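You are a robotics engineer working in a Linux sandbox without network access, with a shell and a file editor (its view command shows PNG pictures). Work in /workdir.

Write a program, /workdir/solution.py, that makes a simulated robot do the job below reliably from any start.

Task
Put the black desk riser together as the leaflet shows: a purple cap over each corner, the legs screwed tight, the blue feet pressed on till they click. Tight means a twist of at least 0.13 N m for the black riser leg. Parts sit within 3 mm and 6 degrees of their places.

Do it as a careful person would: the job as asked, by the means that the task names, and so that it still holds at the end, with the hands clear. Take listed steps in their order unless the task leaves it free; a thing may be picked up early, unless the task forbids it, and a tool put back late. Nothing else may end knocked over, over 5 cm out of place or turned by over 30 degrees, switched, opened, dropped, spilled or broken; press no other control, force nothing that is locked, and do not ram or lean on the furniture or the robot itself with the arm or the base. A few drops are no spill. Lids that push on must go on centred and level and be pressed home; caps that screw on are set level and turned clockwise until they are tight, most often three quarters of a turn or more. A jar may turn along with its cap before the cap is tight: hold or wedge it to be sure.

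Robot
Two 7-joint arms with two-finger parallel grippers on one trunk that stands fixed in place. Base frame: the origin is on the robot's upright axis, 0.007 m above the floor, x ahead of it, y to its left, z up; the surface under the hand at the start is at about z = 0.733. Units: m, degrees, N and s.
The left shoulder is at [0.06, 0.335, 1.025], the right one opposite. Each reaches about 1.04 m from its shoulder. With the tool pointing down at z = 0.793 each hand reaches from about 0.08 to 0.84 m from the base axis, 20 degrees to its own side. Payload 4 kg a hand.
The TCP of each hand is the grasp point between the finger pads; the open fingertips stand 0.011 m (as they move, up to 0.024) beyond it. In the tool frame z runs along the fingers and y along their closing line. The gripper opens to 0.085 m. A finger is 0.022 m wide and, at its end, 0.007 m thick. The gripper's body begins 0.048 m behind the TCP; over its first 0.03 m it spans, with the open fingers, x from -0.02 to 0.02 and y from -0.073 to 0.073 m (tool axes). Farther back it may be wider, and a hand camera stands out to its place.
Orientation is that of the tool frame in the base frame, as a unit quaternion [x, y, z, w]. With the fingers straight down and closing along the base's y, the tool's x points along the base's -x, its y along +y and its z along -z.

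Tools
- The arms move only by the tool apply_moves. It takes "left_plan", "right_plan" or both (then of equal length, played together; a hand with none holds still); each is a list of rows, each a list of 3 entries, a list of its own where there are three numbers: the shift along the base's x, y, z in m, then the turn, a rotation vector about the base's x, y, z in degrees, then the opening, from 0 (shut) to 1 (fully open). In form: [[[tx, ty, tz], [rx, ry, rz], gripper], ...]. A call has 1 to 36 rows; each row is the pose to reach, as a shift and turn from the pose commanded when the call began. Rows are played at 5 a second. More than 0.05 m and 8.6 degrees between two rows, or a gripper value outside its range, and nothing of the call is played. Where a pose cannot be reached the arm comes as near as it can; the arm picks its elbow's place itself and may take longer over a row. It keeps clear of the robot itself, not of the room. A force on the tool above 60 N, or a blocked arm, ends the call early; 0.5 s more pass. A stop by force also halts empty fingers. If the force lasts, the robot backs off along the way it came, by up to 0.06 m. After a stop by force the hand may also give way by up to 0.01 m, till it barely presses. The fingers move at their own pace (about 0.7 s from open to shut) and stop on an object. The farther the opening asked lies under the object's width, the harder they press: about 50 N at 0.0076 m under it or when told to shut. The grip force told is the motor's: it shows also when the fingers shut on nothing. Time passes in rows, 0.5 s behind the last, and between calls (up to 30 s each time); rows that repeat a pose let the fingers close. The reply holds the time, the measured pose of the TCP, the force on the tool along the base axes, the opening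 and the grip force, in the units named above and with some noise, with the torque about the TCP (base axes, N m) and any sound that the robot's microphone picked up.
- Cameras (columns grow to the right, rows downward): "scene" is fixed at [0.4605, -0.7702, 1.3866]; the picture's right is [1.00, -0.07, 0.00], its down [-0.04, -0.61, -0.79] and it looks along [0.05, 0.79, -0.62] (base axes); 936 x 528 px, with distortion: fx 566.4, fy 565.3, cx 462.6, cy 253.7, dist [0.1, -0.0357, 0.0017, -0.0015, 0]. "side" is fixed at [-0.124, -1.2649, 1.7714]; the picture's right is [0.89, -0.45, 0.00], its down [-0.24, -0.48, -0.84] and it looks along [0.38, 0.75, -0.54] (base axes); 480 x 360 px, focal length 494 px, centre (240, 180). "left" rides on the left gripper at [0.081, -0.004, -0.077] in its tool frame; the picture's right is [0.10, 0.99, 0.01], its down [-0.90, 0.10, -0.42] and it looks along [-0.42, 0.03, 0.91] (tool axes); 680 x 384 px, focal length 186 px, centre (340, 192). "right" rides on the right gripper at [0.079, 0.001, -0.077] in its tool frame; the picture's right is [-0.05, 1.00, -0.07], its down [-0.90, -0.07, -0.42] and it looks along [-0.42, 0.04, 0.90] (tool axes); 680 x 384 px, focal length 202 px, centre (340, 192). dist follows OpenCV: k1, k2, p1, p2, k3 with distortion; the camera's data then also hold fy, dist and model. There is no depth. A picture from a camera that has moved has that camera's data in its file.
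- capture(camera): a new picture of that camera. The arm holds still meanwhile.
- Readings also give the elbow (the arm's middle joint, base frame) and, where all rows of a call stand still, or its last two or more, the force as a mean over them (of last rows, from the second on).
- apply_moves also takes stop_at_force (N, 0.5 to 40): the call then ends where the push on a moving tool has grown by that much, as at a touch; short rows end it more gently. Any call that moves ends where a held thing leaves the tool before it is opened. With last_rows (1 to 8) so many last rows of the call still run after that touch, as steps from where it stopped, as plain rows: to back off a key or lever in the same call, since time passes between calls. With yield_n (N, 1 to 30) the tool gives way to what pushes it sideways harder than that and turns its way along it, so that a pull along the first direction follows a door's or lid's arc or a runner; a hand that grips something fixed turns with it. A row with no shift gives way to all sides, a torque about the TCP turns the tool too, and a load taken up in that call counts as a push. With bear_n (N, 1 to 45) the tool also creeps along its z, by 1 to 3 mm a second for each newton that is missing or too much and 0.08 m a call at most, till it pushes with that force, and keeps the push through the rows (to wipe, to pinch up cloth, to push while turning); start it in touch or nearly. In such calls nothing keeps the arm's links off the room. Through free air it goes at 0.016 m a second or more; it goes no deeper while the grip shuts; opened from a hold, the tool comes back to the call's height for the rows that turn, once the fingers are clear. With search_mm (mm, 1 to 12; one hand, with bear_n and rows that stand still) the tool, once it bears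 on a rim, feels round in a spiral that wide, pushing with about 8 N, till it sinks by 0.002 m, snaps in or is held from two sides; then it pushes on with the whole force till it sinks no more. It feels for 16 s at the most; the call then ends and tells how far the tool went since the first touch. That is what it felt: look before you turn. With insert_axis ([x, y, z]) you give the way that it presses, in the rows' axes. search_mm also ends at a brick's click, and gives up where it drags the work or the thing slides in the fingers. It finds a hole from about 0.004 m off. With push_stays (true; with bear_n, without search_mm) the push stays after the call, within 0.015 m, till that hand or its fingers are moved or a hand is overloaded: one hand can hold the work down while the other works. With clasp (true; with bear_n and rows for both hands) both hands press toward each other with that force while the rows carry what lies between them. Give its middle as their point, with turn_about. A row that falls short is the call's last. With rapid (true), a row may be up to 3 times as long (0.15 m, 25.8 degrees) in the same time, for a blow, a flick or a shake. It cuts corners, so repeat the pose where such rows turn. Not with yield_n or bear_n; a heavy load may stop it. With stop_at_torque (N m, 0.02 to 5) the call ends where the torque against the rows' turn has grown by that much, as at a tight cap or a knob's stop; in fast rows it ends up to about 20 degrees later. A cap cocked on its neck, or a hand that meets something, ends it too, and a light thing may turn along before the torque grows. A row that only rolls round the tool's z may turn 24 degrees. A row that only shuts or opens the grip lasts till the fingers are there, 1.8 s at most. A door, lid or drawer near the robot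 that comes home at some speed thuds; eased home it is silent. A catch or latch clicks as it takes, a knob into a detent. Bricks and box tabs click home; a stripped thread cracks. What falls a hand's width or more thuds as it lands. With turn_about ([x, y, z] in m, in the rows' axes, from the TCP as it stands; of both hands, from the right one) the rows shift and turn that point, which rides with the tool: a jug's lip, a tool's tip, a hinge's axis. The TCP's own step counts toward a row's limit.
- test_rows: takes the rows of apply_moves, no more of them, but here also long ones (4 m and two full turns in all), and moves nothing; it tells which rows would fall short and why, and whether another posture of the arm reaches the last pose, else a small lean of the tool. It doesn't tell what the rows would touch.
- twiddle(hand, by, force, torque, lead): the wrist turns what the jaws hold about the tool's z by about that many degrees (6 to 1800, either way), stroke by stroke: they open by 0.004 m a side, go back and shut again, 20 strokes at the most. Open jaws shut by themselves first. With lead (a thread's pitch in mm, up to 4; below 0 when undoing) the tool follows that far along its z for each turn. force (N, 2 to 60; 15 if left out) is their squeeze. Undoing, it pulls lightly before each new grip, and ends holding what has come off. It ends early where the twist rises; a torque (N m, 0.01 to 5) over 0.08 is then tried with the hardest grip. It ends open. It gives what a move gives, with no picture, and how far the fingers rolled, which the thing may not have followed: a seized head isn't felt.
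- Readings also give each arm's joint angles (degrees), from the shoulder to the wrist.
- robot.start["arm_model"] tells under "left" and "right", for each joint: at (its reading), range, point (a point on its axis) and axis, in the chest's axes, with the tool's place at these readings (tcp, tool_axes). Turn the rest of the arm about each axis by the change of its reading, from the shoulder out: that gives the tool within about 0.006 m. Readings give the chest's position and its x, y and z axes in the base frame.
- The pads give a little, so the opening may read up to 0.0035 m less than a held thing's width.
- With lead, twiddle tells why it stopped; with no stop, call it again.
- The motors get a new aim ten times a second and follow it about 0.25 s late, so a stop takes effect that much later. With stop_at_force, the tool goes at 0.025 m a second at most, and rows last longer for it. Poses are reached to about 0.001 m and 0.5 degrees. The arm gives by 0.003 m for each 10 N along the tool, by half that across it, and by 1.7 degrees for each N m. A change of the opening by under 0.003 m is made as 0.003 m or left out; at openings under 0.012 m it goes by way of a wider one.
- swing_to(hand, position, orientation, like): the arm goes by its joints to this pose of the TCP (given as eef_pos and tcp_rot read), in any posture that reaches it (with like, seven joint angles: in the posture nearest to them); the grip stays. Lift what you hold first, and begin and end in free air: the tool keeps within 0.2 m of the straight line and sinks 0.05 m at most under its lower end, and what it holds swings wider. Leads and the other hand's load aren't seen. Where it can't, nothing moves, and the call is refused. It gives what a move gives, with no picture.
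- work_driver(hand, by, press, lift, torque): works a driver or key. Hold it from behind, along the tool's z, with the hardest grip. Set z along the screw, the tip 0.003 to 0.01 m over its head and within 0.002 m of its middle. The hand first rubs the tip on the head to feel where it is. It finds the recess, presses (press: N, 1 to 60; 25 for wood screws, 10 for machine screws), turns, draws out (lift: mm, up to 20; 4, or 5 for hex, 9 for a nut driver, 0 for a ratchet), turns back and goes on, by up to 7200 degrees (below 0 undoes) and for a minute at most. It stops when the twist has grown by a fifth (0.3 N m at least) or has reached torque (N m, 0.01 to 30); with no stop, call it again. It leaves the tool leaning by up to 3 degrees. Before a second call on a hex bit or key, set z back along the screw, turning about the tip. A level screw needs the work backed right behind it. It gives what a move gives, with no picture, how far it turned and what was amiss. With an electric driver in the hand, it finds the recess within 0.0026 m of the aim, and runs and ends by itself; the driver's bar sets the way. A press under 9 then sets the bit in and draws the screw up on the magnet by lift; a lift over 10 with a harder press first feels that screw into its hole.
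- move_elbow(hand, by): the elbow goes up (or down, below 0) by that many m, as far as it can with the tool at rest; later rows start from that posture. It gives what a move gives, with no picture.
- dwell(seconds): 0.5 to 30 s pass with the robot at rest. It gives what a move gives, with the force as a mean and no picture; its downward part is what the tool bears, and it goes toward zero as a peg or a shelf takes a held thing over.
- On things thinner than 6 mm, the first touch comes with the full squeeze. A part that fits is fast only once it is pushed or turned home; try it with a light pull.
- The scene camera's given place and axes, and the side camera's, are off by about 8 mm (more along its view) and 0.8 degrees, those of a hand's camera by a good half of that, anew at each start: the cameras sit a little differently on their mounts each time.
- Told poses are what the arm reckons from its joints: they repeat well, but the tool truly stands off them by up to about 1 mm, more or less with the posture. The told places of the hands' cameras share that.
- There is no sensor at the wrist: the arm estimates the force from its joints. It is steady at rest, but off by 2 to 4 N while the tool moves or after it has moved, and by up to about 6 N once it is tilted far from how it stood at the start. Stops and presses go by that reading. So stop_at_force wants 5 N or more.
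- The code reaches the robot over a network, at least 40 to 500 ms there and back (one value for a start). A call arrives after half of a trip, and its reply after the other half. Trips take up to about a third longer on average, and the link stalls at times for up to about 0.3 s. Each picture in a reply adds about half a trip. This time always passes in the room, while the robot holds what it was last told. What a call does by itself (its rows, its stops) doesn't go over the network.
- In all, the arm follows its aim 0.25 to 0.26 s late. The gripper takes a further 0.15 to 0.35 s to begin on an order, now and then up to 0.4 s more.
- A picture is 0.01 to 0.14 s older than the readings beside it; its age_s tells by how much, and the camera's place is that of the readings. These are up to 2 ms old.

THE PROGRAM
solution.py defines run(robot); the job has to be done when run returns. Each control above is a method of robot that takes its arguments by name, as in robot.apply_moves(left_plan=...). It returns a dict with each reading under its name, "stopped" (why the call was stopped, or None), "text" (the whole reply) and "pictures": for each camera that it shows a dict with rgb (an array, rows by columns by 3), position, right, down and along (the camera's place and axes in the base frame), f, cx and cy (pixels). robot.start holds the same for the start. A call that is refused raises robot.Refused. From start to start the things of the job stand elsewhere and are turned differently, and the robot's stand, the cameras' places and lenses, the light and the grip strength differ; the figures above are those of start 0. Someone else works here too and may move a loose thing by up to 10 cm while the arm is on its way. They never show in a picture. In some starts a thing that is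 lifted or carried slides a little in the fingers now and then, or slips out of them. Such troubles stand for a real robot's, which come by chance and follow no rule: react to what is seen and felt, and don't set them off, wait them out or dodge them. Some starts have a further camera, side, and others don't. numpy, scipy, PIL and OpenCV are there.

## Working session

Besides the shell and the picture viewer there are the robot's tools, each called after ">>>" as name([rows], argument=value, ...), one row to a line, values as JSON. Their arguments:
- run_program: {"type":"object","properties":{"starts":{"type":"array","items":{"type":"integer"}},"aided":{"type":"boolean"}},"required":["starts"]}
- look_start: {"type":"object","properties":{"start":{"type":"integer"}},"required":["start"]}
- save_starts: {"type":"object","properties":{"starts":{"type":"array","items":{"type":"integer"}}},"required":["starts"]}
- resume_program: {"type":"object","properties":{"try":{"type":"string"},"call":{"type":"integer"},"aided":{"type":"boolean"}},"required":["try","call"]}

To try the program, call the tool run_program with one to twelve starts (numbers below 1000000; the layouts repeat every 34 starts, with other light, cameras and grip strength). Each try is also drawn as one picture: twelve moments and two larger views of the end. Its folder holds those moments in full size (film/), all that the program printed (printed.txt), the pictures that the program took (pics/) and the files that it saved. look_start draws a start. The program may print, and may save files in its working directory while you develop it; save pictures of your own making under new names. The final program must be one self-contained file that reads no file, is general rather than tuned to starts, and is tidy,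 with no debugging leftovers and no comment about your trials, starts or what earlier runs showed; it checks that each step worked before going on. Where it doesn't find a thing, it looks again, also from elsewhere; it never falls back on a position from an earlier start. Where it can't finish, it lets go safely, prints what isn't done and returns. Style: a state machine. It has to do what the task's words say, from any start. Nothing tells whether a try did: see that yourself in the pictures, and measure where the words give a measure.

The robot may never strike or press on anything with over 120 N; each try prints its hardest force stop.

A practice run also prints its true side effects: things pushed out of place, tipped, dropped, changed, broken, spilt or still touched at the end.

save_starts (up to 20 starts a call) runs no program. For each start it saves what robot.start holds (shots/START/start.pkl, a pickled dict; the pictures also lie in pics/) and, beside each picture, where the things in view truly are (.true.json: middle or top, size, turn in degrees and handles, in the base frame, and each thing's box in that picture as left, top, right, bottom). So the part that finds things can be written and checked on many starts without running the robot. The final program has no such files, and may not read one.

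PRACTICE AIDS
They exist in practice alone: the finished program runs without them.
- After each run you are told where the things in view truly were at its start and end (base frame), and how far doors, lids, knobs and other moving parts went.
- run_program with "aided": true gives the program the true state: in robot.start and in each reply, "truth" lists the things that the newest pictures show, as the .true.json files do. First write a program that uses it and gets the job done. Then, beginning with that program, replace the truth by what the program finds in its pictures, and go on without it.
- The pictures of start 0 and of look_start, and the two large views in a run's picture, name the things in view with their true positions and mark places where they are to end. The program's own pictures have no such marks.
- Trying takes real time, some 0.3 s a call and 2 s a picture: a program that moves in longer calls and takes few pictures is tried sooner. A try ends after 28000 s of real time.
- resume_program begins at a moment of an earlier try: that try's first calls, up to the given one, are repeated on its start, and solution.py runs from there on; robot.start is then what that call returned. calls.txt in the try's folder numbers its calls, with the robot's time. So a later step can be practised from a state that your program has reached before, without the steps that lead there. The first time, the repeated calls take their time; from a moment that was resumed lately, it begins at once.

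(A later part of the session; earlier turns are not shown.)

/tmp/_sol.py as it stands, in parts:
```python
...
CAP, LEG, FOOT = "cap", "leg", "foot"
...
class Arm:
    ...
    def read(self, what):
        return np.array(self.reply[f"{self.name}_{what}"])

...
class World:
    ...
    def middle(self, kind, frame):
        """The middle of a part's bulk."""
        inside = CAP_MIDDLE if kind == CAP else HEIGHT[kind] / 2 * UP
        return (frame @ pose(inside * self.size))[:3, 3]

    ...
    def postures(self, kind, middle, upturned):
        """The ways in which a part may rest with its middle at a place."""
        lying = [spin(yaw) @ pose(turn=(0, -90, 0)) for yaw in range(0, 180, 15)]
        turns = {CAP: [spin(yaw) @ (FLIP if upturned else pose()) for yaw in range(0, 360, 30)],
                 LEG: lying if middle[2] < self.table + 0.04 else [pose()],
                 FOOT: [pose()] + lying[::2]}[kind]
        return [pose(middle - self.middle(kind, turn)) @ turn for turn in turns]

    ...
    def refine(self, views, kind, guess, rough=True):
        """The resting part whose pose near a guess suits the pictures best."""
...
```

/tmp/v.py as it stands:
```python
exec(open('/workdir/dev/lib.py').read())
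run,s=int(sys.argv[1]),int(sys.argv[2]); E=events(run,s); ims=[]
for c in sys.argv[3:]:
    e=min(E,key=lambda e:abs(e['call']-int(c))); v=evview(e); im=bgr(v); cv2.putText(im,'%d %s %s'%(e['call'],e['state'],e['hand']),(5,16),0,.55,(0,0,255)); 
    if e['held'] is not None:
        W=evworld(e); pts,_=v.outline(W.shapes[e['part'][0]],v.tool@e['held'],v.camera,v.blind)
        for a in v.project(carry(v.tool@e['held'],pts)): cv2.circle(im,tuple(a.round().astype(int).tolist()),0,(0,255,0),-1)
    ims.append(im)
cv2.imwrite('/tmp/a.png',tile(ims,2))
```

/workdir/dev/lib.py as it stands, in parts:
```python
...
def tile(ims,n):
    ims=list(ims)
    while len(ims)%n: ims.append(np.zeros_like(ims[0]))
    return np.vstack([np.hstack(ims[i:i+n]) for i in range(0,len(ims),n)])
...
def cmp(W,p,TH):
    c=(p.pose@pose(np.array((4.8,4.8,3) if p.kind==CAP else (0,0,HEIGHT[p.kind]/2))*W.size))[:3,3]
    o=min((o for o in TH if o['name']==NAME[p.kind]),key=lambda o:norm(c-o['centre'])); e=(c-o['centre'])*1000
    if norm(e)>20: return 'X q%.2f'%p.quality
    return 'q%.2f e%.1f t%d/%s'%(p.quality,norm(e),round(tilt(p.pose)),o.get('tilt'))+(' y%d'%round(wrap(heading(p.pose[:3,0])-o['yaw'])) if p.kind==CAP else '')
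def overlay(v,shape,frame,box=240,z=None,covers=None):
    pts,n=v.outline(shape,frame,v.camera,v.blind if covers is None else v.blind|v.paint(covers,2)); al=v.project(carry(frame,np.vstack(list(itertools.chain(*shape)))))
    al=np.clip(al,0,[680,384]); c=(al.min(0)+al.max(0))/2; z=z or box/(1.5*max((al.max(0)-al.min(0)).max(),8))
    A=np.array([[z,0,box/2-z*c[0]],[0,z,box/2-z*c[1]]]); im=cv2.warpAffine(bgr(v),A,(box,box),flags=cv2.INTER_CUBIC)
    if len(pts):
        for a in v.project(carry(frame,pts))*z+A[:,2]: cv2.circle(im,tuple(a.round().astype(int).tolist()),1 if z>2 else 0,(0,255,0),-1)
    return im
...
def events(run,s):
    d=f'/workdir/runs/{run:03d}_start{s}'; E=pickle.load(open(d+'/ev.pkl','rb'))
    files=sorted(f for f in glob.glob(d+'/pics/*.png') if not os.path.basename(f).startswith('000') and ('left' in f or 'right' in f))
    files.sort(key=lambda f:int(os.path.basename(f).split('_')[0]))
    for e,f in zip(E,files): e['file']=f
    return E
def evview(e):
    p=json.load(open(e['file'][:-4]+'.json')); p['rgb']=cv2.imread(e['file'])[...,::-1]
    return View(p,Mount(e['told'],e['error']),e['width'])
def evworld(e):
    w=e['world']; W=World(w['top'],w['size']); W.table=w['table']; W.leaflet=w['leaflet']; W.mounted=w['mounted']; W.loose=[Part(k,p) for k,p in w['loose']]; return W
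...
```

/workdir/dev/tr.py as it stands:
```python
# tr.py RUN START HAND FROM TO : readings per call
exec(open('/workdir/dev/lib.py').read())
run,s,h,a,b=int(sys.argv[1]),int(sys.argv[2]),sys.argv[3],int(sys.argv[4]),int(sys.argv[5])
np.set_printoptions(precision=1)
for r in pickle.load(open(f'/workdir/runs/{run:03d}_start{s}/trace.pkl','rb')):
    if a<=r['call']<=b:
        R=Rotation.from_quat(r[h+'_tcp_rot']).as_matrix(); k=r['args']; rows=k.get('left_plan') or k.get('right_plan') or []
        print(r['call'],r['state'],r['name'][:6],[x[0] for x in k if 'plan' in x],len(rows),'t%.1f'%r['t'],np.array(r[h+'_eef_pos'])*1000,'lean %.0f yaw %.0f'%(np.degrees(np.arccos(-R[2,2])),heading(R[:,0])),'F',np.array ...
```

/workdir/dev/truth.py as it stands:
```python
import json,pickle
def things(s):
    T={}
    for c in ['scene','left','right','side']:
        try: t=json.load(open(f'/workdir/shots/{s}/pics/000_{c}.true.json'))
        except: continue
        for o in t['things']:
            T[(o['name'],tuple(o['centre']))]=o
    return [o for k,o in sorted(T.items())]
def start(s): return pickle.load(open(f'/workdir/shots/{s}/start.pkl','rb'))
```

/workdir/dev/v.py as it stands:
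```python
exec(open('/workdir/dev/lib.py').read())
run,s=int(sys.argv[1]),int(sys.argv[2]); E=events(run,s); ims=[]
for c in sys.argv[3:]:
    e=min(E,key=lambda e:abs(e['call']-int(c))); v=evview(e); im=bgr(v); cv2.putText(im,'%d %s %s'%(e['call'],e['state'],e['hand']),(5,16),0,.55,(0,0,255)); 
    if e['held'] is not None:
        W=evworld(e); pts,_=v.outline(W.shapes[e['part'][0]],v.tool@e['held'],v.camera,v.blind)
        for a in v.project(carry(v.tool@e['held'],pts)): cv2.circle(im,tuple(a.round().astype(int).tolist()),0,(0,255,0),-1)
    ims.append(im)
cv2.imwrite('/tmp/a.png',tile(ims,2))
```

>>> run_program(starts=[29,8,12,3], aided=true)

```text
start 29: the program ran to its end; ended at 1829 s after 999 calls; force stops 0; side effects: none; picture: runs/031_start29/film.png
truly, at the start (base frame, m): black riser top middle [0.683, -0.039, 0.757], turned -82.0 degrees; purple corner cap middle [0.513, 0.317, 0.759], turned 123.0 degrees; purple corner cap middle [0.756, 0.393, 0.763], turned 160.0 degrees; purple corner cap middle [0.718, 0.293, 0.768], turned -2.0 degrees; purple corner cap middle [0.504, 0.189, 0.759], turned 176.0 degrees; black riser leg middle [0.736, -0.291, 0.814], turned 110.0 degrees; blue foot middle [0.631, 0.145, 0.766], turned 92.0 degrees; black riser leg middle [0.752, -0.401, 0.814], turned -49.0 degrees; blue foot middle [0.864, -0.05, 0.757], turned -71.0 degrees; black riser leg middle [0.639, -0.297, 0.814], turned -107.0 degrees; blue foot middle [0.697, -0.303, 0.767], turned -54.0 degrees; black riser leg middle [0.658, -0.368, 0.814], turned -95.0 degrees; blue foot middle [0.526, -0.255, 0.767], turned -17.0 degrees; corner cap board middle [0.668, 0.248, 0.759], turned -80.0 degrees; leg board middle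 [0.673, -0.341, 0.754], turned -82.0 degrees
truly, at the end (base frame, m): black riser top middle [0.685, -0.039, 0.757], turned -82.0 degrees; purple corner cap middle [0.784, -0.158, 0.76], turned -82.0 degrees; purple corner cap middle [0.584, -0.125, 0.771], turned -170.0 degrees; purple corner cap middle [0.586, 0.082, 0.76], turned 98.0 degrees; purple corner cap middle [0.745, 0.104, 0.76], turned 8.0 degrees; black riser leg middle [0.736, -0.291, 0.814], turned 110.0 degrees; blue foot middle [0.631, 0.145, 0.766], turned 92.0 degrees; black riser leg middle [0.752, -0.401, 0.814], turned -49.0 degrees; blue foot middle [0.864, -0.05, 0.757], turned -71.0 degrees; black riser leg middle [0.639, -0.297, 0.814], turned -107.0 degrees; blue foot middle [0.697, -0.303, 0.767], turned -54.0 degrees; black riser leg middle [0.658, -0.368, 0.814], turned -95.0 degrees; blue foot middle [0.526, -0.255, 0.767], turned -17.0 degrees
carry: the left arm was stopped in row 12 (left hand): the held thing left the tool; the commanded pose is now the measured one
The cap slipped out of the fingers.
A cap is not where it was.
A cap is not where it was.
A cap is not where it was.
A cap is not where it was.
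A cap is not where it was.
A cap is not where it was.
A cap is not where it was.
A cap is not where it was.
A cap is not where it was.
approach: something is in the way beside the cap
approach: something is in the way beside the cap
A cap is not where it was.
A cap is not where it was.
Not done: 1 corner(s) without a cap; 4 corner(s) without a leg; 4 corner(s) without a foot

start 8: the program ran to its end; ended at 1580 s after 792 calls; force stops 0; side effects: none; picture: runs/031_start8/film.png
truly, at the start (base frame, m): black riser top middle [0.625, -0.054, 0.75], turned -78.0 degrees; purple corner cap middle [0.472, 0.256, 0.762], turned -58.0 degrees; purple corner cap middle [0.74, 0.318, 0.752], turned -4.0 degrees; purple corner cap middle [0.729, 0.204, 0.751], turned 156.0 degrees; purple corner cap middle [0.585, 0.295, 0.761], turned 16.0 degrees; black riser leg middle [0.651, -0.281, 0.803], turned -94.0 degrees; blue foot middle [0.44, 0.308, 0.758], turned -80.0 degrees; black riser leg middle [0.674, -0.392, 0.803], turned 24.0 degrees; blue foot middle [0.738, 0.104, 0.75], turned -136.0 degrees; black riser leg middle [0.572, -0.301, 0.803], turned -96.0 degrees; blue foot middle [0.504, -0.491, 0.75], turned 28.0 degrees; black riser leg middle [0.582, -0.398, 0.803], turned 46.0 degrees; blue foot middle [0.561, -0.453, 0.759], turned 148.0 degrees; corner cap board middle [0.556, 0.225, 0.752], turned -78.0 degrees; leg board middle [0.609, -0.347, 0.747], turned -76.0 degrees
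truly, at the end (base frame, m): black riser top middle [0.615, -0.059, 0.75], turned -74.0 degrees; purple corner cap middle [0.508, 0.037, 0.753], turned 106.0 degrees; purple corner cap middle [0.719, -0.156, 0.753], turned -74.0 degrees; purple corner cap middle [0.578, -0.197, 0.753], turned -163.0 degrees; purple corner cap middle [0.651, 0.078, 0.753], turned 16.0 degrees; black riser leg middle [0.651, -0.281, 0.803], turned -94.0 degrees; blue foot middle [0.44, 0.308, 0.758], turned -80.0 degrees; black riser leg middle [0.674, -0.392, 0.803], turned 24.0 degrees; blue foot middle [0.738, 0.104, 0.75], turned -136.0 degrees; black riser leg middle [0.515, 0.034, 0.812], turned -67.0 degrees; blue foot middle [0.504, -0.491, 0.75], turned 28.0 degrees; black riser leg middle [0.582, -0.398, 0.803], turned 46.0 degrees; blue foot middle [0.561, -0.453, 0.759], turned 148.0 degrees
A cap is not where it was.
A cap is not where it was.
carry: the right arm was stopped in row 6 (right hand): the held thing left the tool; the commanded pose is now the measured one
The cap slipped out of the fingers.
A cap is not where it was.
insert: the cap does not go on
pick_up: the fingers miss the cap
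A cap is not where it was.
Not done: 3 corner(s) without a leg; 4 corner(s) without a foot; a leg that is not known to be fast

start 12: the program ran to its end; ended at 1816 s after 868 calls; force stops 0; side effects: riser corner on the floor; picture: runs/031_start12/film.png
truly, at the start (base frame, m): black riser top middle [0.699, 0.154, 0.741], turned -78.0 degrees; purple corner cap middle [0.469, 0.505, 0.747], turned -73.0 degrees; purple corner cap middle [0.449, 0.378, 0.753], turned -13.0 degrees; purple corner cap middle [0.567, 0.483, 0.754], turned 92.0 degrees; purple corner cap middle [0.659, 0.345, 0.753], turned -165.0 degrees; black riser leg middle [0.805, -0.137, 0.794], turned 155.0 degrees; blue foot middle [0.734, 0.529, 0.742], turned 35.0 degrees; black riser leg middle [0.849, -0.225, 0.794], turned 2.0 degrees; blue foot middle [0.779, 0.421, 0.742], turned 57.0 degrees; black riser leg middle [0.747, -0.117, 0.794], turned 61.0 degrees; blue foot middle [0.583, -0.293, 0.742], turned 143.0 degrees; black riser leg middle [0.757, -0.207, 0.794], turned -107.0 degrees; blue foot middle [0.698, -0.277, 0.75], turned 179.0 degrees; corner cap board middle [0.572, 0.402, 0.745], turned -79.0 degrees
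truly, at the end (base frame, m): black riser top middle [0.698, 0.154, 0.741], turned -78.0 degrees; purple corner cap middle [0.651, 0.019, 0.745], turned -168.0 degrees; purple corner cap middle [0.746, 0.289, 0.745], turned 12.0 degrees; purple corner cap middle [0.336, 0.109, 0.006], turned -56.0 degrees; purple corner cap middle [0.599, 0.259, 0.745], turned 101.0 degrees; black riser leg middle [0.805, -0.137, 0.794], turned 155.0 degrees; blue foot middle [0.734, 0.529, 0.742], turned 35.0 degrees; black riser leg middle [0.849, -0.225, 0.794], turned 2.0 degrees; blue foot middle [0.779, 0.421, 0.742], turned 57.0 degrees; black riser leg middle [0.747, -0.117, 0.794], turned 61.0 degrees; blue foot middle [0.583, -0.293, 0.742], turned 143.0 degrees; black riser leg middle [0.757, -0.207, 0.794], turned -107.0 degrees; blue foot middle [0.698, -0.277, 0.75], turned 179.0 degrees
A cap is not where it was.
A cap is not where it was.
A cap is not where it was.
A cap is not where it was.
A cap is not where it was.
A cap is not where it was.
Not done: 1 corner(s) without a cap; 4 corner(s) without a leg; 4 corner(s) without a foot

start 3: the program ran to its end; ended at 830 s after 432 calls; force stops 0; side effects: none; picture: runs/031_start3/film.png
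truly, at the start (base frame, m): black riser top middle [0.52, -0.062, 0.759], turned -102.0 degrees; purple corner cap middle [0.408, 0.36, 0.766], turned 28.0 degrees; purple corner cap middle [0.721, 0.351, 0.766], turned 56.0 degrees; purple corner cap middle [0.398, 0.238, 0.766], turned 178.0 degrees; purple corner cap middle [0.618, 0.233, 0.77], turned -54.0 degrees; black riser leg middle [0.505, -0.298, 0.814], turned -91.0 degrees; blue foot middle [0.791, 0.208, 0.759], turned 146.0 degrees; black riser leg middle [0.524, -0.381, 0.814], turned 95.0 degrees; blue foot middle [0.391, 0.106, 0.759], turned -8.0 degrees; black riser leg middle [0.424, -0.323, 0.814], turned -125.0 degrees; blue foot middle [0.551, -0.359, 0.768], turned -41.0 degrees; black riser leg middle [0.446, -0.386, 0.814], turned 0.0 degrees; blue foot middle [0.555, -0.459, 0.768], turned 109.0 degrees; leg board middle [0.455, -0.356, 0.757], turned -90.0 degrees; corner cap board middle [0.547, 0.294, 0.762], turned -98.0 degrees; riser leaflet middle [0.772, -0.125, 0.88], turned -99.0 degrees
truly, at the end (base frame, m): black riser top middle [0.521, -0.061, 0.759], turned -102.0 degrees; purple corner cap middle [0.473, 0.081, 0.762], turned 78.0 degrees; purple corner cap middle [0.569, -0.203, 0.762], turned -103.0 degrees; purple corner cap middle [0.417, -0.17, 0.762], turned 169.0 degrees; purple corner cap middle [0.624, 0.047, 0.762], turned -12.0 degrees; black riser leg middle [0.505, -0.298, 0.814], turned -91.0 degrees; blue foot middle [0.791, 0.208, 0.759], turned 146.0 degrees; black riser leg middle [0.524, -0.381, 0.814], turned 95.0 degrees; blue foot middle [0.391, 0.106, 0.759], turned -8.0 degrees; black riser leg middle [0.565, -0.197, 0.825], turned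 179.0 degrees; blue foot middle [0.551, -0.359, 0.768], turned -41.0 degrees; black riser leg middle [0.446, -0.386, 0.814], turned 0.0 degrees; blue foot middle [0.555, -0.459, 0.768], turned 109.0 degrees; leg board middle [0.455, -0.356, 0.757], turned -90.0 degrees
carry: the left arm was stopped in row 7 (left hand): the held thing left the tool; the commanded pose is now the measured one
The cap slipped out of the fingers.
carry: the left arm was stopped in row 6 (left hand): the held thing left the tool; the commanded pose is now the measured one
The cap slipped out of the fingers.
pick_up: the fingers miss the cap
A cap is not where it was.
Not done: 3 corner(s) without a leg; 4 corner(s) without a foot; a leg that is not known to be fast
```

```bash
cd /workdir; f(){ grep -vE 'stock|elbow|^choose|^carry|^align|^release|top moved|refine 3|^pick_up|seat err|^verify|^insert' runs/031_start$1/dev.txt | sed -E 's/ real [0-9]+//; s/ pick \[.*//; s/ +/ /g; s/(width [0-9.]+) of [0-9.]+ ([0-9.]+).*/\1 \2/' | cut -c1-110; }; f 12 | sed -n 1,175p
```

```text
find_top call 0 t 0
inspect cap call 58 t 106
 recognise q0.86 [443. 375.2 750.5] tilt 1 err [-0.4 0.7 0.4] tilt 1/0 yaw -0
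 recognise q0.81 [442.5 374.7 753.2] tilt 178 err [-0.8 0.3 -2.5] tilt 178/0 yaw 90
 FLIP plan 15.377904764171953 0.0
approach cap call 63 t 126
 refine 1 q0.90 [-0.6 -0. -0.5] err [-0.9 0.7 -0.2] tilt 2/0 yaw -1
 width 52.0 40.0
 held q0.85 [0.3 0.2 0.2] [ 0.2 0.1 -0.3] err [-1.1 0.6 -0.1] tilt 0/1 yaw -0
set_down cap call 84 t 165
inspect cap call 88 t 172
 recognise q0.13 [713.2 155.7 746.5] tilt 11 err [ 26.2 63. -81.5] tilt 11/14 yaw 119
lose_part cap call 93 t 180
search cap call 93 t 180
 ! apply_moves ['heard: thud']
inspect cap call 114 t 222
 recognise q0.89 [662.4 350.8 750.5] tilt 0 err [0. 0.2 0.4] tilt 0/0 yaw -0
 recognise q0.70 [665.5 341.3 744.6] tilt 176 err [ 0.7 -0.6 -11.5] tilt 176/0 yaw 0
 FLIP plan 15.255320215842369 0.0
approach cap call 122 t 250
 refine 1 q0.92 [-0.4 -0.1 -0.3] err [-0.5 0. -0.1] tilt 2/0 yaw -0
 width 52.0 42.3
 held q0.82 [ 0.3 -0.7 0.2] [-0.1 -0.6 -0. ] err [0.1 0.2 0.3] tilt 1/1 yaw -0
set_down cap call 135 t 276
inspect cap call 139 t 283
 recognise q0.87 [707.8 155.1 752.3] tilt 2 err [-0.1 0.1 0.1] tilt 2/0 yaw -1
 recognise q0.69 [708.9 157.1 748.5] tilt 167 err [ 1.7 2.4 -10.7] tilt 167/0 yaw 88
 FLIP plan 10.605803006139988 114.00000000000001
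approach cap call 143 t 288
 refine 1 q0.54 [ 3. -2. -3.8] err [ 3.3 -1.9 -3.1] tilt 7/0 yaw -1
 width 52.0 48.5
 held q0.90 [ 0.3 -0.2 0.4] [ 0.1 0.2 -0.1] err [-0.3 -0.1 0.3] tilt 114/114 yaw -1
set_down cap call 165 t 342
inspect cap call 169 t 350
 recognise q0.84 [662.7 82.5 765.6] tilt 19 err [-0.7 -3.1 9.4] tilt 19/152 yaw -95
 recognise q0.82 [662. 83.5 764.6] tilt 148 err [-0.6 0.7 2. ] tilt 148/152 yaw 1
 plan 9.5 left corner None pitch 90
approach cap call 175 t 360
 refine 1 q0.86 [ 0.4 -0.8 -2.9] err [-0.3 -0.2 -0.7] tilt 149/152 yaw 0
 width 53.5 53.4
 held q0.75 [ 0. -1.1 0.1] [ 0.6 -0. -0.7] err [-0.8 1.5 -0.8] tilt 45/49 yaw -0
set_down cap call 197 t 418
inspect cap call 201 t 424
 recognise q0.88 [698.2 170.3 753. ] tilt 0 err [-0.2 1. 0.9] tilt 0/0 yaw 0
 recognise q0.79 [697. 171.1 752.7] tilt 175 err [-1.3 1.5 -4.8] tilt 175/0 yaw 91
 plan -0.1 left corner 2 pitch 10
approach cap call 208 t 438
 refine 1 q0.88 [-0. -0.2 -0.8] err [-0.2 0.7 0.1] tilt 0/0 yaw 0
 width 26.5 87.3
 held q0.59 [-0.4 0.2 2.4] [ 0. -0.3 -0.3] err [ 0.6 -0.6 -1.7] tilt 0/1 yaw 0
 gap -1.4 off [ 0.5 -0.1] F [-0.4 -0.5 2.2]
 refine 1 q0.94 [-0.4 1. 0.9] err [-0.1 0.9 -0.3] tilt 3/0 yaw 1
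inspect cap call 236 t 490
 recognise q0.91 [464.2 507.1 742. ] tilt 30 err [-0.6 0.9 0.7] tilt 30/30 yaw 0
 recognise q0.78 [478.1 500.3 742.3] tilt 149 err [ 4.9 -3.5 -10.5] tilt 149/30 yaw -82
 plan 2.7 left corner 3 pitch 30
approach cap call 241 t 498
 refine 1 q0.96 [-0.1 -0.1 -0.9] err [-0.7 0.7 -0.2] tilt 30/30 yaw 0
 width 26.7 88.3
 held q0.66 [0. 0.2 0.2] [-0.1 -0.1 0.3] err [-0.5 0.2 0.6] tilt 0/0 yaw -0
 gap 0.7 off [-0.3 -0.3] F [-0.1 -2.7 2. ]
 refine 1 q0.91 [ 0.1 -0.1 0.4] err [-0.1 0.6 -0.4] tilt 0/0 yaw 0
inspect cap call 265 t 543
 recognise q0.90 [571.3 478.9 752.2] tilt 3 err [-0.5 0.5 0.7] tilt 3/4 yaw -0
 recognise q0.73 [560.9 488.7 752.1] tilt 178 err [-1.3 1.1 -4.7] tilt 178/4 yaw -90
 FLIP plan 14.95905902867563 8.537736462515939e-07
approach cap call 270 t 552
 refine 1 q0.92 [-0.3 -0.1 -0.2] err [-0.9 0.4 0.4] tilt 4/4 yaw -0
 width 52.0 46.7
 held q0.83 [-0.3 -0. 0.3] [-0.2 0.1 -0. ] err [ 0.2 0.5 -0.1] tilt 1/1 yaw 0
set_down cap call 284 t 580
inspect cap call 288 t 586
 recognise q0.14 [683.1 152.8 748.5] tilt 4 err [ 5.1 60.3 -77.9] tilt 4/15 yaw -162
lose_part cap call 293 t 594
search cap call 293 t 594
 ! apply_moves ['heard: thud, thud']
inspect cap call 314 t 635
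 recognise q0.74 [569.9 33.4 749.9] tilt 24 err [-5.4 2.9 10.2] tilt 24/156 yaw 85
 recognise q0.94 [584.5 27.4 750.3] tilt 155 err [-0.1 -0.2 -0. ] tilt 155/156 yaw 0
 plan 16.1 left corner None pitch 165
approach cap call 318 t 651
 refine 1 q0.90 [-0.1 0.1 -0.2] err [-0.1 -0.1 -0.3] tilt 155/156 yaw 0
 width 53.5 51.1
 held q0.79 [-0.8 0.3 -0.3] [ 0.1 0.4 -0.2] err [0.4 0.9 0.4] tilt 180/179 yaw -0
set_down cap call 340 t 710
inspect cap call 344 t 717
 recognise q0.65 [655.1 184.5 756.5] tilt 2 err [0.5 0.2 4.3] tilt 2/180 yaw 90
 recognise q0.84 [643.4 192. 758.4] tilt 180 err [-0.1 0.4 0.4] tilt 180/180 yaw 0
 plan 7.1 right corner None pitch 120
approach cap call 348 t 723
 refine 1 q0.88 [-0.1 1.1 -0.2] err [-0.1 1. 1.3] tilt 170/180 yaw -1
 width 52.0 40.1
 held q0.94 [-0.6 0.1 -0.4] [-0. -0. -0.1] err [ 0.1 -0.1 -0.6] tilt 70/70 yaw -0
set_down cap call 373 t 783
inspect cap call 377 t 790
 recognise q0.00 [649.8 142.5 770.2] tilt 2 err [-66.6 28.1 16.3] tilt 2/156 yaw -59
lose_part cap call 383 t 801
search cap call 383 t 801
inspect cap call 406 t 844
 recognise q0.74 [717.3 118.6 763.1] tilt 21 err [3.4 0.7 6.6] tilt 21/156 yaw -95
 recognise q0.83 [716.4 118.4 762.3] tilt 156 err [ 0. 0.7 -0. ] tilt 156/156 yaw -0
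 plan 17.2 left corner None pitch 155
approach cap call 411 t 859
 refine 1 q0.90 [-1.4 1. -1.5] err [-1. 1.7 -1.2] tilt 160/156 yaw -2
 width 53.5 51.1
 held q0.51 [0.5 0.2 1. ] [ 0.3 0.2 -0.3] err [0.1 0. 0.5] tilt 180/177 yaw 1
set_down cap call 427 t 898
inspect cap call 431 t 905
 recognise q0.68 [653.8 185.4 756.6] tilt 1 err [0.3 0.2 4.4] tilt 1/180 yaw 90
 recognise q0.84 [642.6 193.1 758.4] tilt 180 err [-0. 0.4 0.5] tilt 180/180 yaw -0
 plan 7.0 right corner None pitch 120
approach cap call 437 t 914
 refine 1 q0.86 [-0.4 1.6 -0.9] err [-0.2 1.7 0.6] tilt 171/180 yaw -0
 width 52.0 40.9
 held q0.96 [-0.6 -0.3 -0.1] [ 0.1 -0.3 -0.1] err [ 0.1 -0.2 -0.1] tilt 70/69 yaw -0
set_down cap call 463 t 978
inspect cap call 467 t 985
 recognise q0.03 [663.8 145.2 771. ] tilt 4 err [-51.1 18.9 19.2] tilt 4/180 yaw -179
lose_part cap call 473 t 996
search cap call 473 t 996
inspect cap call 494 t 1036
 recognise q0.72 [712.3 128.7 763.3] tilt 14 err [-2.9 1.8 10. ] tilt 14/180 yaw -180
 recognise q0.75 [709.1 119.6 758.7] tilt 179 err [-0.5 0.6 0.7] tilt 179/180 yaw 1
 plan 11.2 left corner None pitch 180
approach cap call 498 t 1049
 refine 1 q0.85 [-0.1 -0.2 -0.5] err [-0.5 0.5 0.2] tilt 180/180 yaw 0
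 width 52.0 41.3
 held q0.70 [ 0.2 -0.6 0.1] [ 0.1 -0.1 -0. ] err [-0.6 1.3 0.2] tilt 180/180 yaw 1
set_down cap call 512 t 1086
inspect cap call 516 t 1093
 recognise q0.77 [713. 161.4 754.6] tilt 7 err [-0.5 0.2 2.3] tilt 7/180 yaw 2
 recognise q0.89 [704. 159.7 758.7] tilt 179 err [-0.4 0.1 0.8] tilt 179/180 yaw 0
 plan 7.4 left corner None pitch 120
approach cap call 520 t 1098
 refine 1 q0.87 [-0.9 -0.4 -0.8] err [-1.2 -0.3 0. ] tilt 180/180 yaw -0
 width 52.0 42.4
 held q0.94 [ 0.1 -0.1 0.4] [ 0.1 -0.1 -0.2] err [-0.6 1. 0.2] tilt 70/70 yaw -1
set_down cap call 538 t 1145
inspect cap call 542 t 1152
 recognise q0.31 [646.4 151.3 765.5] tilt 10 err [ -3.6 -22.2 13.9] tilt 10/0 yaw -54
lose_part cap call 549 t 1165
search cap call 549 t 1165
inspect cap call 572 t 1207
 recognise q0.90 [655.6 174. 752.9] tilt 1 err [0.3 1.2 0.7] tilt 1/0 yaw 0
 recognise q0.72 [654.9 172. 748.1] tilt 167 err [ 0. -1.4 -11. ] tilt 167/0 yaw 92
 FLIP plan 15.353980479131549 8.537736462515939e-07
approach cap call 580 t 1228
 refine 1 q0.91 [-0. -0.2 -0.5] err [0.3 1. 0.3] tilt 0/0 yaw 0
 width 52.0 40.9
 held q0.80 [-1. 0.1 0.7] [ 0.2 0.5 -0.3] err [-0.1 0.4 -0.3] tilt 1/1 yaw 0
set_down cap call 595 t 1256
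inspect cap call 599 t 1263
 recognise q0.85 [709.5 157.7 753.1] tilt 1 err [0.6 0.7 0.9] tilt 1/0 yaw -0
 recognise q0.66 [710.5 159.6 750.5] tilt 174 err [ 1.8 2.9 -7.9] tilt 174/0 yaw 90
 FLIP plan 10.63490843608148 114.00000000000001
approach cap call 604 t 1271
 refine 1 q0.53 [ 2.8 -1.9 -4. ] err [ 3.7 -1.1 -2.4] tilt 8/0 yaw -1
 width 52.0 48.7
 held q0.91 [-0. -0.5 0.4] [-0. -0. 0.1] err [ 0.6 -0.6 -0.4] tilt 114/114 yaw -1
set_down cap call 626 t 1326
inspect cap call 630 t 1333
 recognise q0.77 [658.7 96. 758.9] tilt 12 err [ 1. -0.6 5.9] tilt 12/180 yaw -89
 recognise q0.86 [658.1 96.5 759.8] tilt 172 err [ 0.4 -0.2 2.6] tilt 172/180 yaw -0
 plan 4.9 right corner None pitch 130
approach cap call 636 t 1343
 refine 1 q0.57 [ 0.1 -0.7 0.3] err [ 0.6 -0.9 2.8] tilt 173/180 yaw 0
 width 52.0 40.2
 held q0.68 [1.8 0.2 1.3] [-0.4 -6.9 0.6] err [-0.4 -0.1 0.6] tilt 77/77 yaw 0
set_down cap call 655 t 1391
inspect cap call 659 t 1398
 recognise q0.24 [635.6 171.4 754.6] tilt 7 err [-6.7 22.4 2.6] tilt 7/0 yaw -180
lose_part cap call 668 t 1420
search cap call 668 t 1420
inspect cap call 689 t 1460
 recognise q0.95 [648.2 161.5 753.5] tilt 2 err [0.2 0.6 1.3] tilt 2/0 yaw 0
```

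```bash
cd /workdir; g(){ grep -E 'plan |held|^inspect|recognise|TROUBLE|thud|^shove' runs/031_start$1/dev.txt | awk '/^inspect/{c=$4;n=0;next} /recognise/{n++; if(n==1){print "  seen@" c, $2, $(NF-2)}; next} /held/{print "     held", $(NF-2); next} {print}' | sed -E 's/ pick \[.*//; s/ +/ /g' | cut -c1-70 | tr '\n' ';' | sed 's/ seen@/\n@/g'; echo; }; g 29; g 8; g 3; python3 dev/tr.py 31 12 right 368 380 | cut -c1-150; python3 dev/v.py 31 12 369 381 459 470
```

```text
@59 q0.94 0/0; FLIP plan 12.462609246140445 0.0; held the; held the;
@99 q0.84 1/0; FLIP plan 8.686216765235988 114.00000000000001; held 114/116;
@126 q0.33 22/156;
@152 q0.84 1/0; plan -0.1 left corner 1 pitch 10; held 0/2;
@183 q0.73 25/156; plan 15.2 left corner None pitch 162; held 180/180;
@204 q0.67 7/180; plan 6.1 left corner None pitch 120; held 70/77;
@232 q0.00 9/90;
@263 q0.84 1/0; plan -0.1 left corner 2 pitch 10; held 0/0;
@293 q0.92 21/21; FLIP plan 4.954645265853394 114.00000000000001; held 114/114;
@321 q0.14 8/180;
@348 q0.72 6/180;shove cap call 352 t 602 real 663;
@362 q0.27 11/180;
@389 q0.75 25/156; plan 18.2 left corner None pitch 155; held 179/178;
@418 q0.72 10/180; plan 6.6 right corner None pitch 120; held 67/70;
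@450 q0.27 14/0;
@476 q0.75 19/180; plan 8.9 left corner None pitch 130;
@484 q0.76 19/180; plan 12.8 left corner None pitch 180; held 177/170;
@509 q0.78 24/156; plan 15.2 right corner None pitch 162; held 179/177;
@536 q0.76 25/156; plan 15.2 right corner None pitch 162; held 180/177;
@557 q0.77 25/156; plan 15.2 right corner None pitch 162; held 179/177;
@578 q0.72 9/180; plan 6.7 left corner None pitch 120; held 65/70;
@610 q0.00 13/180;
@637 q0.82 1/0; plan -0.2 right corner 0 pitch 10; held 0/0;
@660 q0.74 19/180; plan 6.4 left corner None pitch 130;
@671 q0.75 3/180; plan 10.8 right corner None pitch 170; held 180/179;
@700 q0.77 12/180; plan 10.9 right corner None pitch 170; held 177/178;
@721 q0.74 2/180; plan 7.5 left corner None pitch 120; held 60/68;
@750 q0.00 9/90;
@801 q0.45 21/90;
@846 q0.45 14/90;
@891 q0.50 28/90; plan 1.1 left corner 3 pitch 20;
@900 q0.50 29/90; plan 0.7 right corner 3 pitch 10; TROUBLE Trouble('something is in the way beside the cap');
@920 q0.65 44/109; plan 2.7 right corner 3 pitch 20; TROUBLE Trouble('something is in the way beside the cap');
@938 q0.58 41/109; plan 2.9 left corner 3 pitch 20;
@950 q0.47 7/109;
@976 q0.61 44/109; plan 1.7 left corner 3 pitch 20;
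@988 q0.47 33/109;

@58 q0.91 0/0; FLIP plan 11.421343912080404 114.00000000000001; held 114/114;
@90 q0.66 3/180; plan 4.9 left corner None pitch 130;
@103 q0.71 7/180; plan 9.8 left corner None pitch 120;
@114 q0.67 11/180; plan 9.8 left corner None pitch 120; held 68/71;
@143 q0.02 5/143;
@174 q0.71 39/143;shove cap call 178 t 345 real 391;
@184 q0.74 37/143; plan 16.7 right corner None pitch 170; held 180/179;
@210 q0.74 24/156; plan 17.7 right corner None pitch 155; held 180/174;
@234 q0.72 3/180; plan 5.0 right corner None pitch 130;
@243 q0.74 4/180; plan 9.0 left corner None pitch 120; held 70/78;
@278 q0.00 10/156;
@304 q0.76 19/156; plan 22.5 right corner None pitch 155; held the; held the;
@346 q0.89 2/2; plan 0.0 left corner 1 pitch 10; held 1/1;
@371 q0.75 25/156; plan 16.9 right corner None pitch 162; held 180/180;
@399 q0.73 2/180; plan 8.9 left corner None pitch 120; held 67/74;
@429 q0.00 6/143;
@458 q0.75 40/143; plan 6.6 left corner None pitch 90; held 44/47;
@491 q0.80 3/0; plan -0.1 left corner 2 pitch 10; held 0/4; held 0/2; held 0/2; held 0/2; held 0/2; held 0/3; TROUBLE Trouble('the cap does not go on'); held 0/3;
@562 q0.73 2/0; plan 0.0 left corner 2 pitch 10; held 0/2;
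@594 q0.81 1/0; FLIP plan 15.964510301933727 0.0; TROUBLE Trouble('the fingers miss the cap');
@613 q0.90 22/22; FLIP plan 9.768206812670211 114.00000000000001; held 113/112;
@642 q0.14 6/130;
@673 q0.69 28/130; plan 6.6 right corner None pitch 100; held 45/45;
@701 q0.86 1/0; plan -0.2 right corner 3 pitch 10; held 0/0;
@729 q0.82 2/0; plan 1.5 left corner 0 pitch 20; held 1/1;
@758 q0.96 0.2]; plan 0.0 right corner 2 pitch 0; held ];

@59 q0.86 14/14; FLIP plan 14.87740824654368 0.0; held the; held the;
@105 q0.73 3/0; FLIP plan 10.11923901593427 114.00000000000001; held the; held the;
@153 q0.82 1/0; plan -0.2 right corner 2 pitch 10; held 0/1;
@179 q0.88 10/10; plan -0.2 left corner 3 pitch 10; held 0/0;
@209 q0.90 1/0; FLIP plan 14.49994912863284 0.0; TROUBLE Trouble('the fingers miss the cap');
@231 q0.84 9/10; FLIP plan 14.123298940404009 0.0; held 0/1;
@255 q0.88 1/0; FLIP plan 10.380423588413016 114.00000000000001; held 114/115;
@283 q0.66 6/180; plan 9.5 left corner None pitch 120; held 70/70;
@312 q0.30 10/0;
@345 q0.80 0/0; plan -0.2 right corner 0 pitch 10; held 0/1;
@369 q0.90 1/0; plan -0.1 left corner 1 pitch 10; held 0/0;
@399 q0.93 0.3]; plan 0.0 right corner 0 pitch 0; held ];
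368 carry apply_ ['r'] 8 t775.5 [635.6 152.6 827.6] lean 50 yaw 163 F [-3.9 -1.4  1.6] w 52.0 g 40 
369 carry move_e [] 0 t777.3 [635.7 152.1 827.8] lean 50 yaw 163 F [-3.6 -1.7  1.2] w 52.0 g 40 
371 align apply_ ['r'] 5 t780.0 [635.3 152.8 811.6] lean 50 yaw 162 F [-4.2 -1.   2.4] w 52.0 g 41 
372 align apply_ ['r'] 2 t781.3 [635.4 152.6 812. ] lean 50 yaw 162 F [-4.6 -1.   2. ] w 52.0 g 40 
373 align apply_ ['r'] 2 t782.7 [635.3 152.7 812.9] lean 50 yaw 162 F [-4.7 -1.1  1.5] w 52.0 g 41 
374 set_down apply_ ['r'] 8 t785.6 [635.5 153.  792.6] lean 50 yaw 162 F [-3.7 -1.7  3.7] w 52.0 g 41 stopped in row 8 (right hand): the force on the 
375 set_down apply_ ['r'] 1 t786.7 [635.5 153.  792.6] lean 50 yaw 162 F [-3.4 -1.4  3.4] w 52.0 g 41 
376 set_down apply_ ['r'] 1 t788.1 [635.3 152.  792.5] lean 51 yaw 163 F [-4.  -1.   2.9] w 66.0 g 0 
377 set_down apply_ ['r'] 2 t789.6 [634.5 152.2 827.8] lean 51 yaw 163 F [-3.9 -1.7  1.5] w 66.0 g 0 
378 inspect apply_ ['r'] 10 t792.7 [621.5 162.5 855.2] lean 35 yaw 112 F [-2.1 -1.2  0.1] w 70.0 g 0 
379 inspect apply_ ['r'] 8 t795.3 [608.4 172.6 855. ] lean 22 yaw 74 F [-1.2  0.  -0.4] w 70.0 g 0 
380 inspect apply_ ['r'] 8 t797.9 [598.1 179.2 854.8] lean 15 yaw 39 F [-0.8 -1.5 -0.8] w 70.0 g 0 
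```

View /tmp/a.png

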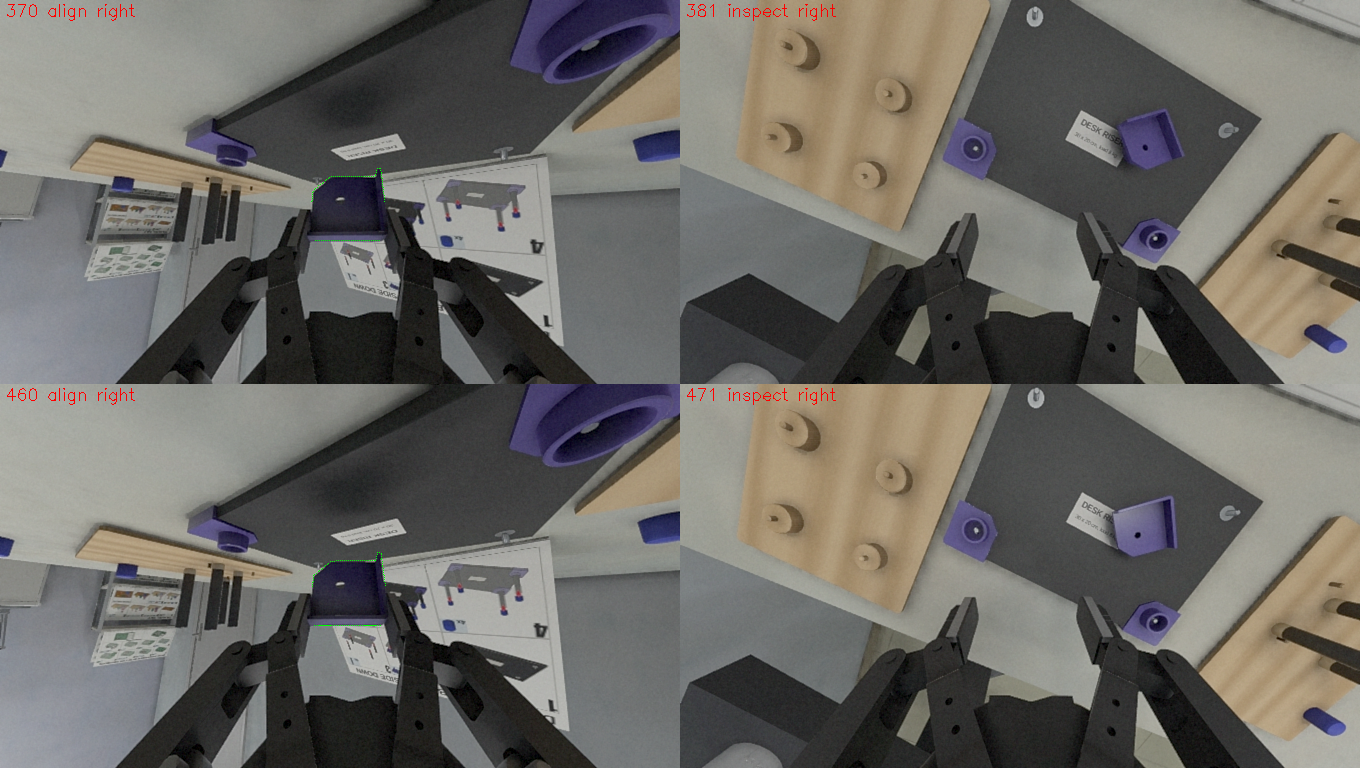

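```bash
cd /workdir; awk '/^set_down cap call 48/,/^inspect cap call 594/' runs/031_start8/dev.txt | grep -vE 'elbow|stock' | sed -E 's/ real [0-9]+//; s/ +/ /g' | cut -c1-190 | head -80
```

```text
set_down cap call 487 t 989
inspect cap call 491 t 994
 recognise q0.80 [ 570.7 -112.1 762.4] tilt 3 err [-0.1 -0.5 1.2] tilt 3/0 yaw 90
 recognise q0.86 [ 567.1 -102.9 762.6] tilt 179 err [-1.3 -0.3 -4.2] tilt 179/0 yaw 90
 plan -0.1 left corner 2 pitch 10 pick [620.5 -8. 47.7 -42.9] place [519.7 12.3 36.6 56.5]
approach cap call 497 t 1004
 refine 1 q0.72 [ 0.2 0.6 -0. ] err [0.1 0.1 1.2] tilt 3/0 yaw 90
 refine 3 q0.75 [0. 0. 0.6] err [-0.1 -0.4 1.9] tilt 4/0 yaw 90
pick_up cap call 504 t 1014
 width 26.5 of 26.3 94.6 [ 32.6 52.8 -11.5 67.3 4.9 48.4 35.1]
carry cap call 506 t 1018
align cap call 508 t 1023
 held q0.58 [-0.1 0.9 0. ] [-0.2 -0.1 0.1] err [ 0.7 -0.6 1.2] tilt 0/4 yaw 89
 top moved [-0.2 -0.1 0.1] 0.1
insert cap call 512 t 1026
 ! apply_moves ['the left tool went since the first touch: [-0.0006, -0.001, -0.0013]']
 felt gap 12.4 -> 10.9 off [-0.2 -0.9] dt 17
 gap 30.3 off [-3.6 -1.5] F [1.9 0.7 1.3]
align cap call 515 t 1046
 held q0.54 [-0. -0.1 -0. ] [0. 0. 0.] err [ 0.1 -1.4 1.9] tilt 0/2 yaw 89
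 top moved [ 0. -0.1 0.1] -0.0
insert cap call 517 t 1048
 ! apply_moves ['the left tool went since the first touch: [0.0008, -0.0006, -0.0009]']
 felt gap 11.6 -> 10.3 off [ 1.3 -0.6] dt 17
 gap 30.6 off [-2. -0.4] F [1.7 0.7 0.8]
align cap call 520 t 1068
 held q0.56 [-0. -0.1 -0.1] [ 0. -0.1 -0. ] err [-0.4 -1.2 1.4] tilt 0/2 yaw 90
 top moved [-0.3 -1.5 -0. ] 0.5
insert cap call 524 t 1071
 ! apply_moves ['the left tool went since the first touch: [0.0002, 0.002, -0.0001]']
 felt gap 10.8 -> 10.4 off [3.9 2.3] dt 17
 gap 30.0 off [2.7 1.7] F [ 1.3 -0.3 0.5]
align cap call 527 t 1091
 held q0.57 [-0.1 -0.1 -0.2] [ 0. -0.1 0. ] err [-0.1 -0.5 1.6] tilt 0/2 yaw 89
 top moved [-1.6 -2.5 -0. ] 1.1
insert cap call 531 t 1095
 ! apply_moves ['the left tool went since the first touch: [-0.0005, -0.0007, 0.0]']
 felt gap 10.5 -> 10.5 off [-2.9 -2. ] dt 17
 gap 30.4 off [-3.2 -0.1] F [ 1.1 -0.9 0. ]
align cap call 534 t 1115
 held q0.59 [ 0. 0. -0.1] [-0. -0.1 0. ] err [-0.3 -0.7 1.7] tilt 0/2 yaw 90
 top moved [-0.3 -2.3 -0. ] 0.6
insert cap call 538 t 1119
 ! apply_moves ['the left tool went since the first touch: [0.0006, 0.0006, -0.0005]']
 felt gap 10.7 -> 10.2 off [ 1.4 -0.8] dt 17
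 gap 29.0 off [-0.8 3. ] F [ 0.1 0.4 -0.2]
align cap call 541 t 1139
 held q0.63 [ 0. -0.1 -0.1] [ 0. -0. -0.] err [-0.2 -0.7 1.6] tilt 0/3 yaw 90
 top moved [-4.6 -1.6 -0.1] 1.1
insert cap call 545 t 1142
 ! apply_moves ['the left tool went since the first touch: [0.0, 0.0002, -0.0008]']
 felt gap 10.5 -> 9.8 off [-0. 1.9] dt 17
 TROUBLE Trouble('the cap does not go on')
recover cap call 548 t 1162
 top moved [-5.7 0.8 -0. ] 0.9
carry cap call 552 t 1168
align cap call 554 t 1172
 held q0.56 [ 0.1 -0.2 0.1] [0. 0.1 0. ] err [1.2 0.8 1.9] tilt 0/3 yaw 90
set_down cap call 558 t 1176
inspect cap call 562 t 1181
 recognise q0.73 [568.9 -65.9 761.7] tilt 2 err [ 1.2 -0.5 0.6] tilt 2/0 yaw -0
 recognise q0.73 [568.2 -65.7 757.1] tilt 167 err [ 0.3 -0.8 -8.7] tilt 167/0 yaw 90
 plan 0.0 left corner 2 pitch 10 pick [678.5 7.6 74.7 118.9] place [509.2 -12.3 35. -54.6]
approach cap call 567 t 1187
 refine 1 q0.91 [ 0.2 -0.3 0. ] err [ 1.3 -0.9 0.6] tilt 1/0 yaw -0
 refine 3 q0.77 [ 0.1 -0.1 0.2] err [ 1.2 -0.7 0.7] tilt 1/0 yaw -0
pick_up cap call 576 t 1205
 width 25.9 of 26.3 94.5 [ 49.8 62.9 23.2 44.9 -11.5 79.4 -109.5]
carry cap call 578 t 1208
align cap call 583 t 1217
 held q0.84 [-0.3 0.2 -0. ] [-0.1 -0. 0.1] err [ 0.5 -1. 1.7] tilt 0/2 yaw -0
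 top moved [ 0.2 1. -0.2] -0.0
insert cap call 587 t 1220
 ! apply_moves ['the left tool went since the first touch: [0.0001, 0.0001, 0.0]']
 felt gap 4.6 -> 4.5 off [ 0.3 -1. ] dt 17
 gap 4.5 off [ 0.3 -1. ] F [ 0.8 0.7 10.3]
release cap call 589 t 1240
verify cap call 592 t 1243
 top moved [ 1.3 -0.1 0. ] 0.1
 refine 1 q0.93 [-0.6 -0. 0.5] err [ 0.4 -0.9 1.7] tilt 2/0 yaw -0
```

```bash
cd /workdir; cat > /tmp/y.py <<'E'
exec(open('/workdir/dev/lib.py').read())
E=events(31,8); ims=[]
for c in (491,562):
    a,b=[e for e in E if e['call']>c][:2]; W=evworld(a); V=[evview(a),evview(b)]; m=W.middle(CAP,a['part'][1])
    R=[W.refine(V,CAP,g) for g in W.postures(CAP,m,False)]
    print([cmp(W,p,b['truth']) for p in R])
    p=max(R,key=lambda p:p.quality); m=W.middle(CAP,p.pose)
    R2=[W.refine(V,CAP,g) for g in W.postures(CAP,m,False)]
    print([cmp(W,p,b['truth']) for p in R2]); q=max(R2,key=lambda p:p.quality)
    ims+=[overlay(v,W.shapes[CAP],x.pose,300) for x in (p,q) for v in V]
cv2.imwrite('/tmp/a.png',tile(ims,4))
E
python3 /tmp/y.py
```

```text
['X q0.45', 'q0.80 e1.3 t3/0 y90', 'q0.69 e2.6 t4/0 y90', 'q0.79 e1.8 t4/0 y-180', 'q0.79 e1.8 t4/0 y-180', 'q0.50 e12.2 t20/0 y-170', 'q0.72 e3.3 t5/0 y-90', 'q0.72 e3.3 t5/0 y-90', 'q0.68 e4.5 t19/0 y-3', 'q0.44 e18.9 t6/0 y0', 'q0.70 e3.2 t4/0 y0', 'q0.70 e3.3 t5/0 y0']
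['q0.80 e1.3 t3/0 y90', 'q0.80 e1.3 t3/0 y90', 'q0.44 e2.3 t12/0 y136', 'q0.79 e1.8 t4/0 y-180', 'q0.80 e1.8 t4/0 y-180', 'q0.37 e5.4 t18/0 y-136', 'q0.72 e3.3 t5/0 y-90', 'q0.72 e3.3 t5/0 y-90', 'q0.38 e4.7 t9/0 y-55', 'q0.70 e3.2 t4/0 y0', 'q0.70 e3.2 t4/0 y0', 'q0.37 e2.7 t3/0 y45']
['q0.69 e1.5 t2/0 y90', 'q0.40 e1.8 t4/0 y130', 'q0.70 e1.3 t1/0 y180', 'q0.70 e1.3 t1/0 y180', 'q0.40 e1.9 t10/0 y-136', 'q0.69 e1.6 t2/0 y-90', 'q0.69 e1.6 t2/0 y-90', 'q0.32 e3.4 t3/0 y-44', 'q0.72 e1.4 t2/0 y0', 'q0.72 e1.4 t2/0 y0', 'q0.41 e4.3 t8/0 y50', 'q0.69 e1.5 t2/0 y90']
['q0.69 e1.5 t2/0 y90', 'q0.40 e1.7 t5/0 y130', 'q0.70 e1.3 t1/0 y180', 'q0.70 e1.3 t1/0 y180', 'q0.41 e1.9 t9/0 y-136', 'q0.68 e1.6 t2/0 y-90', 'q0.68 e1.6 t2/0 y-90', 'q0.36 e2.5 t4/0 y-42', 'q0.73 e1.4 t2/0 y0', 'q0.72 e1.4 t2/0 y0', 'q0.39 e4.0 t6/0 y48', 'q0.69 e1.5 t2/0 y90']
```

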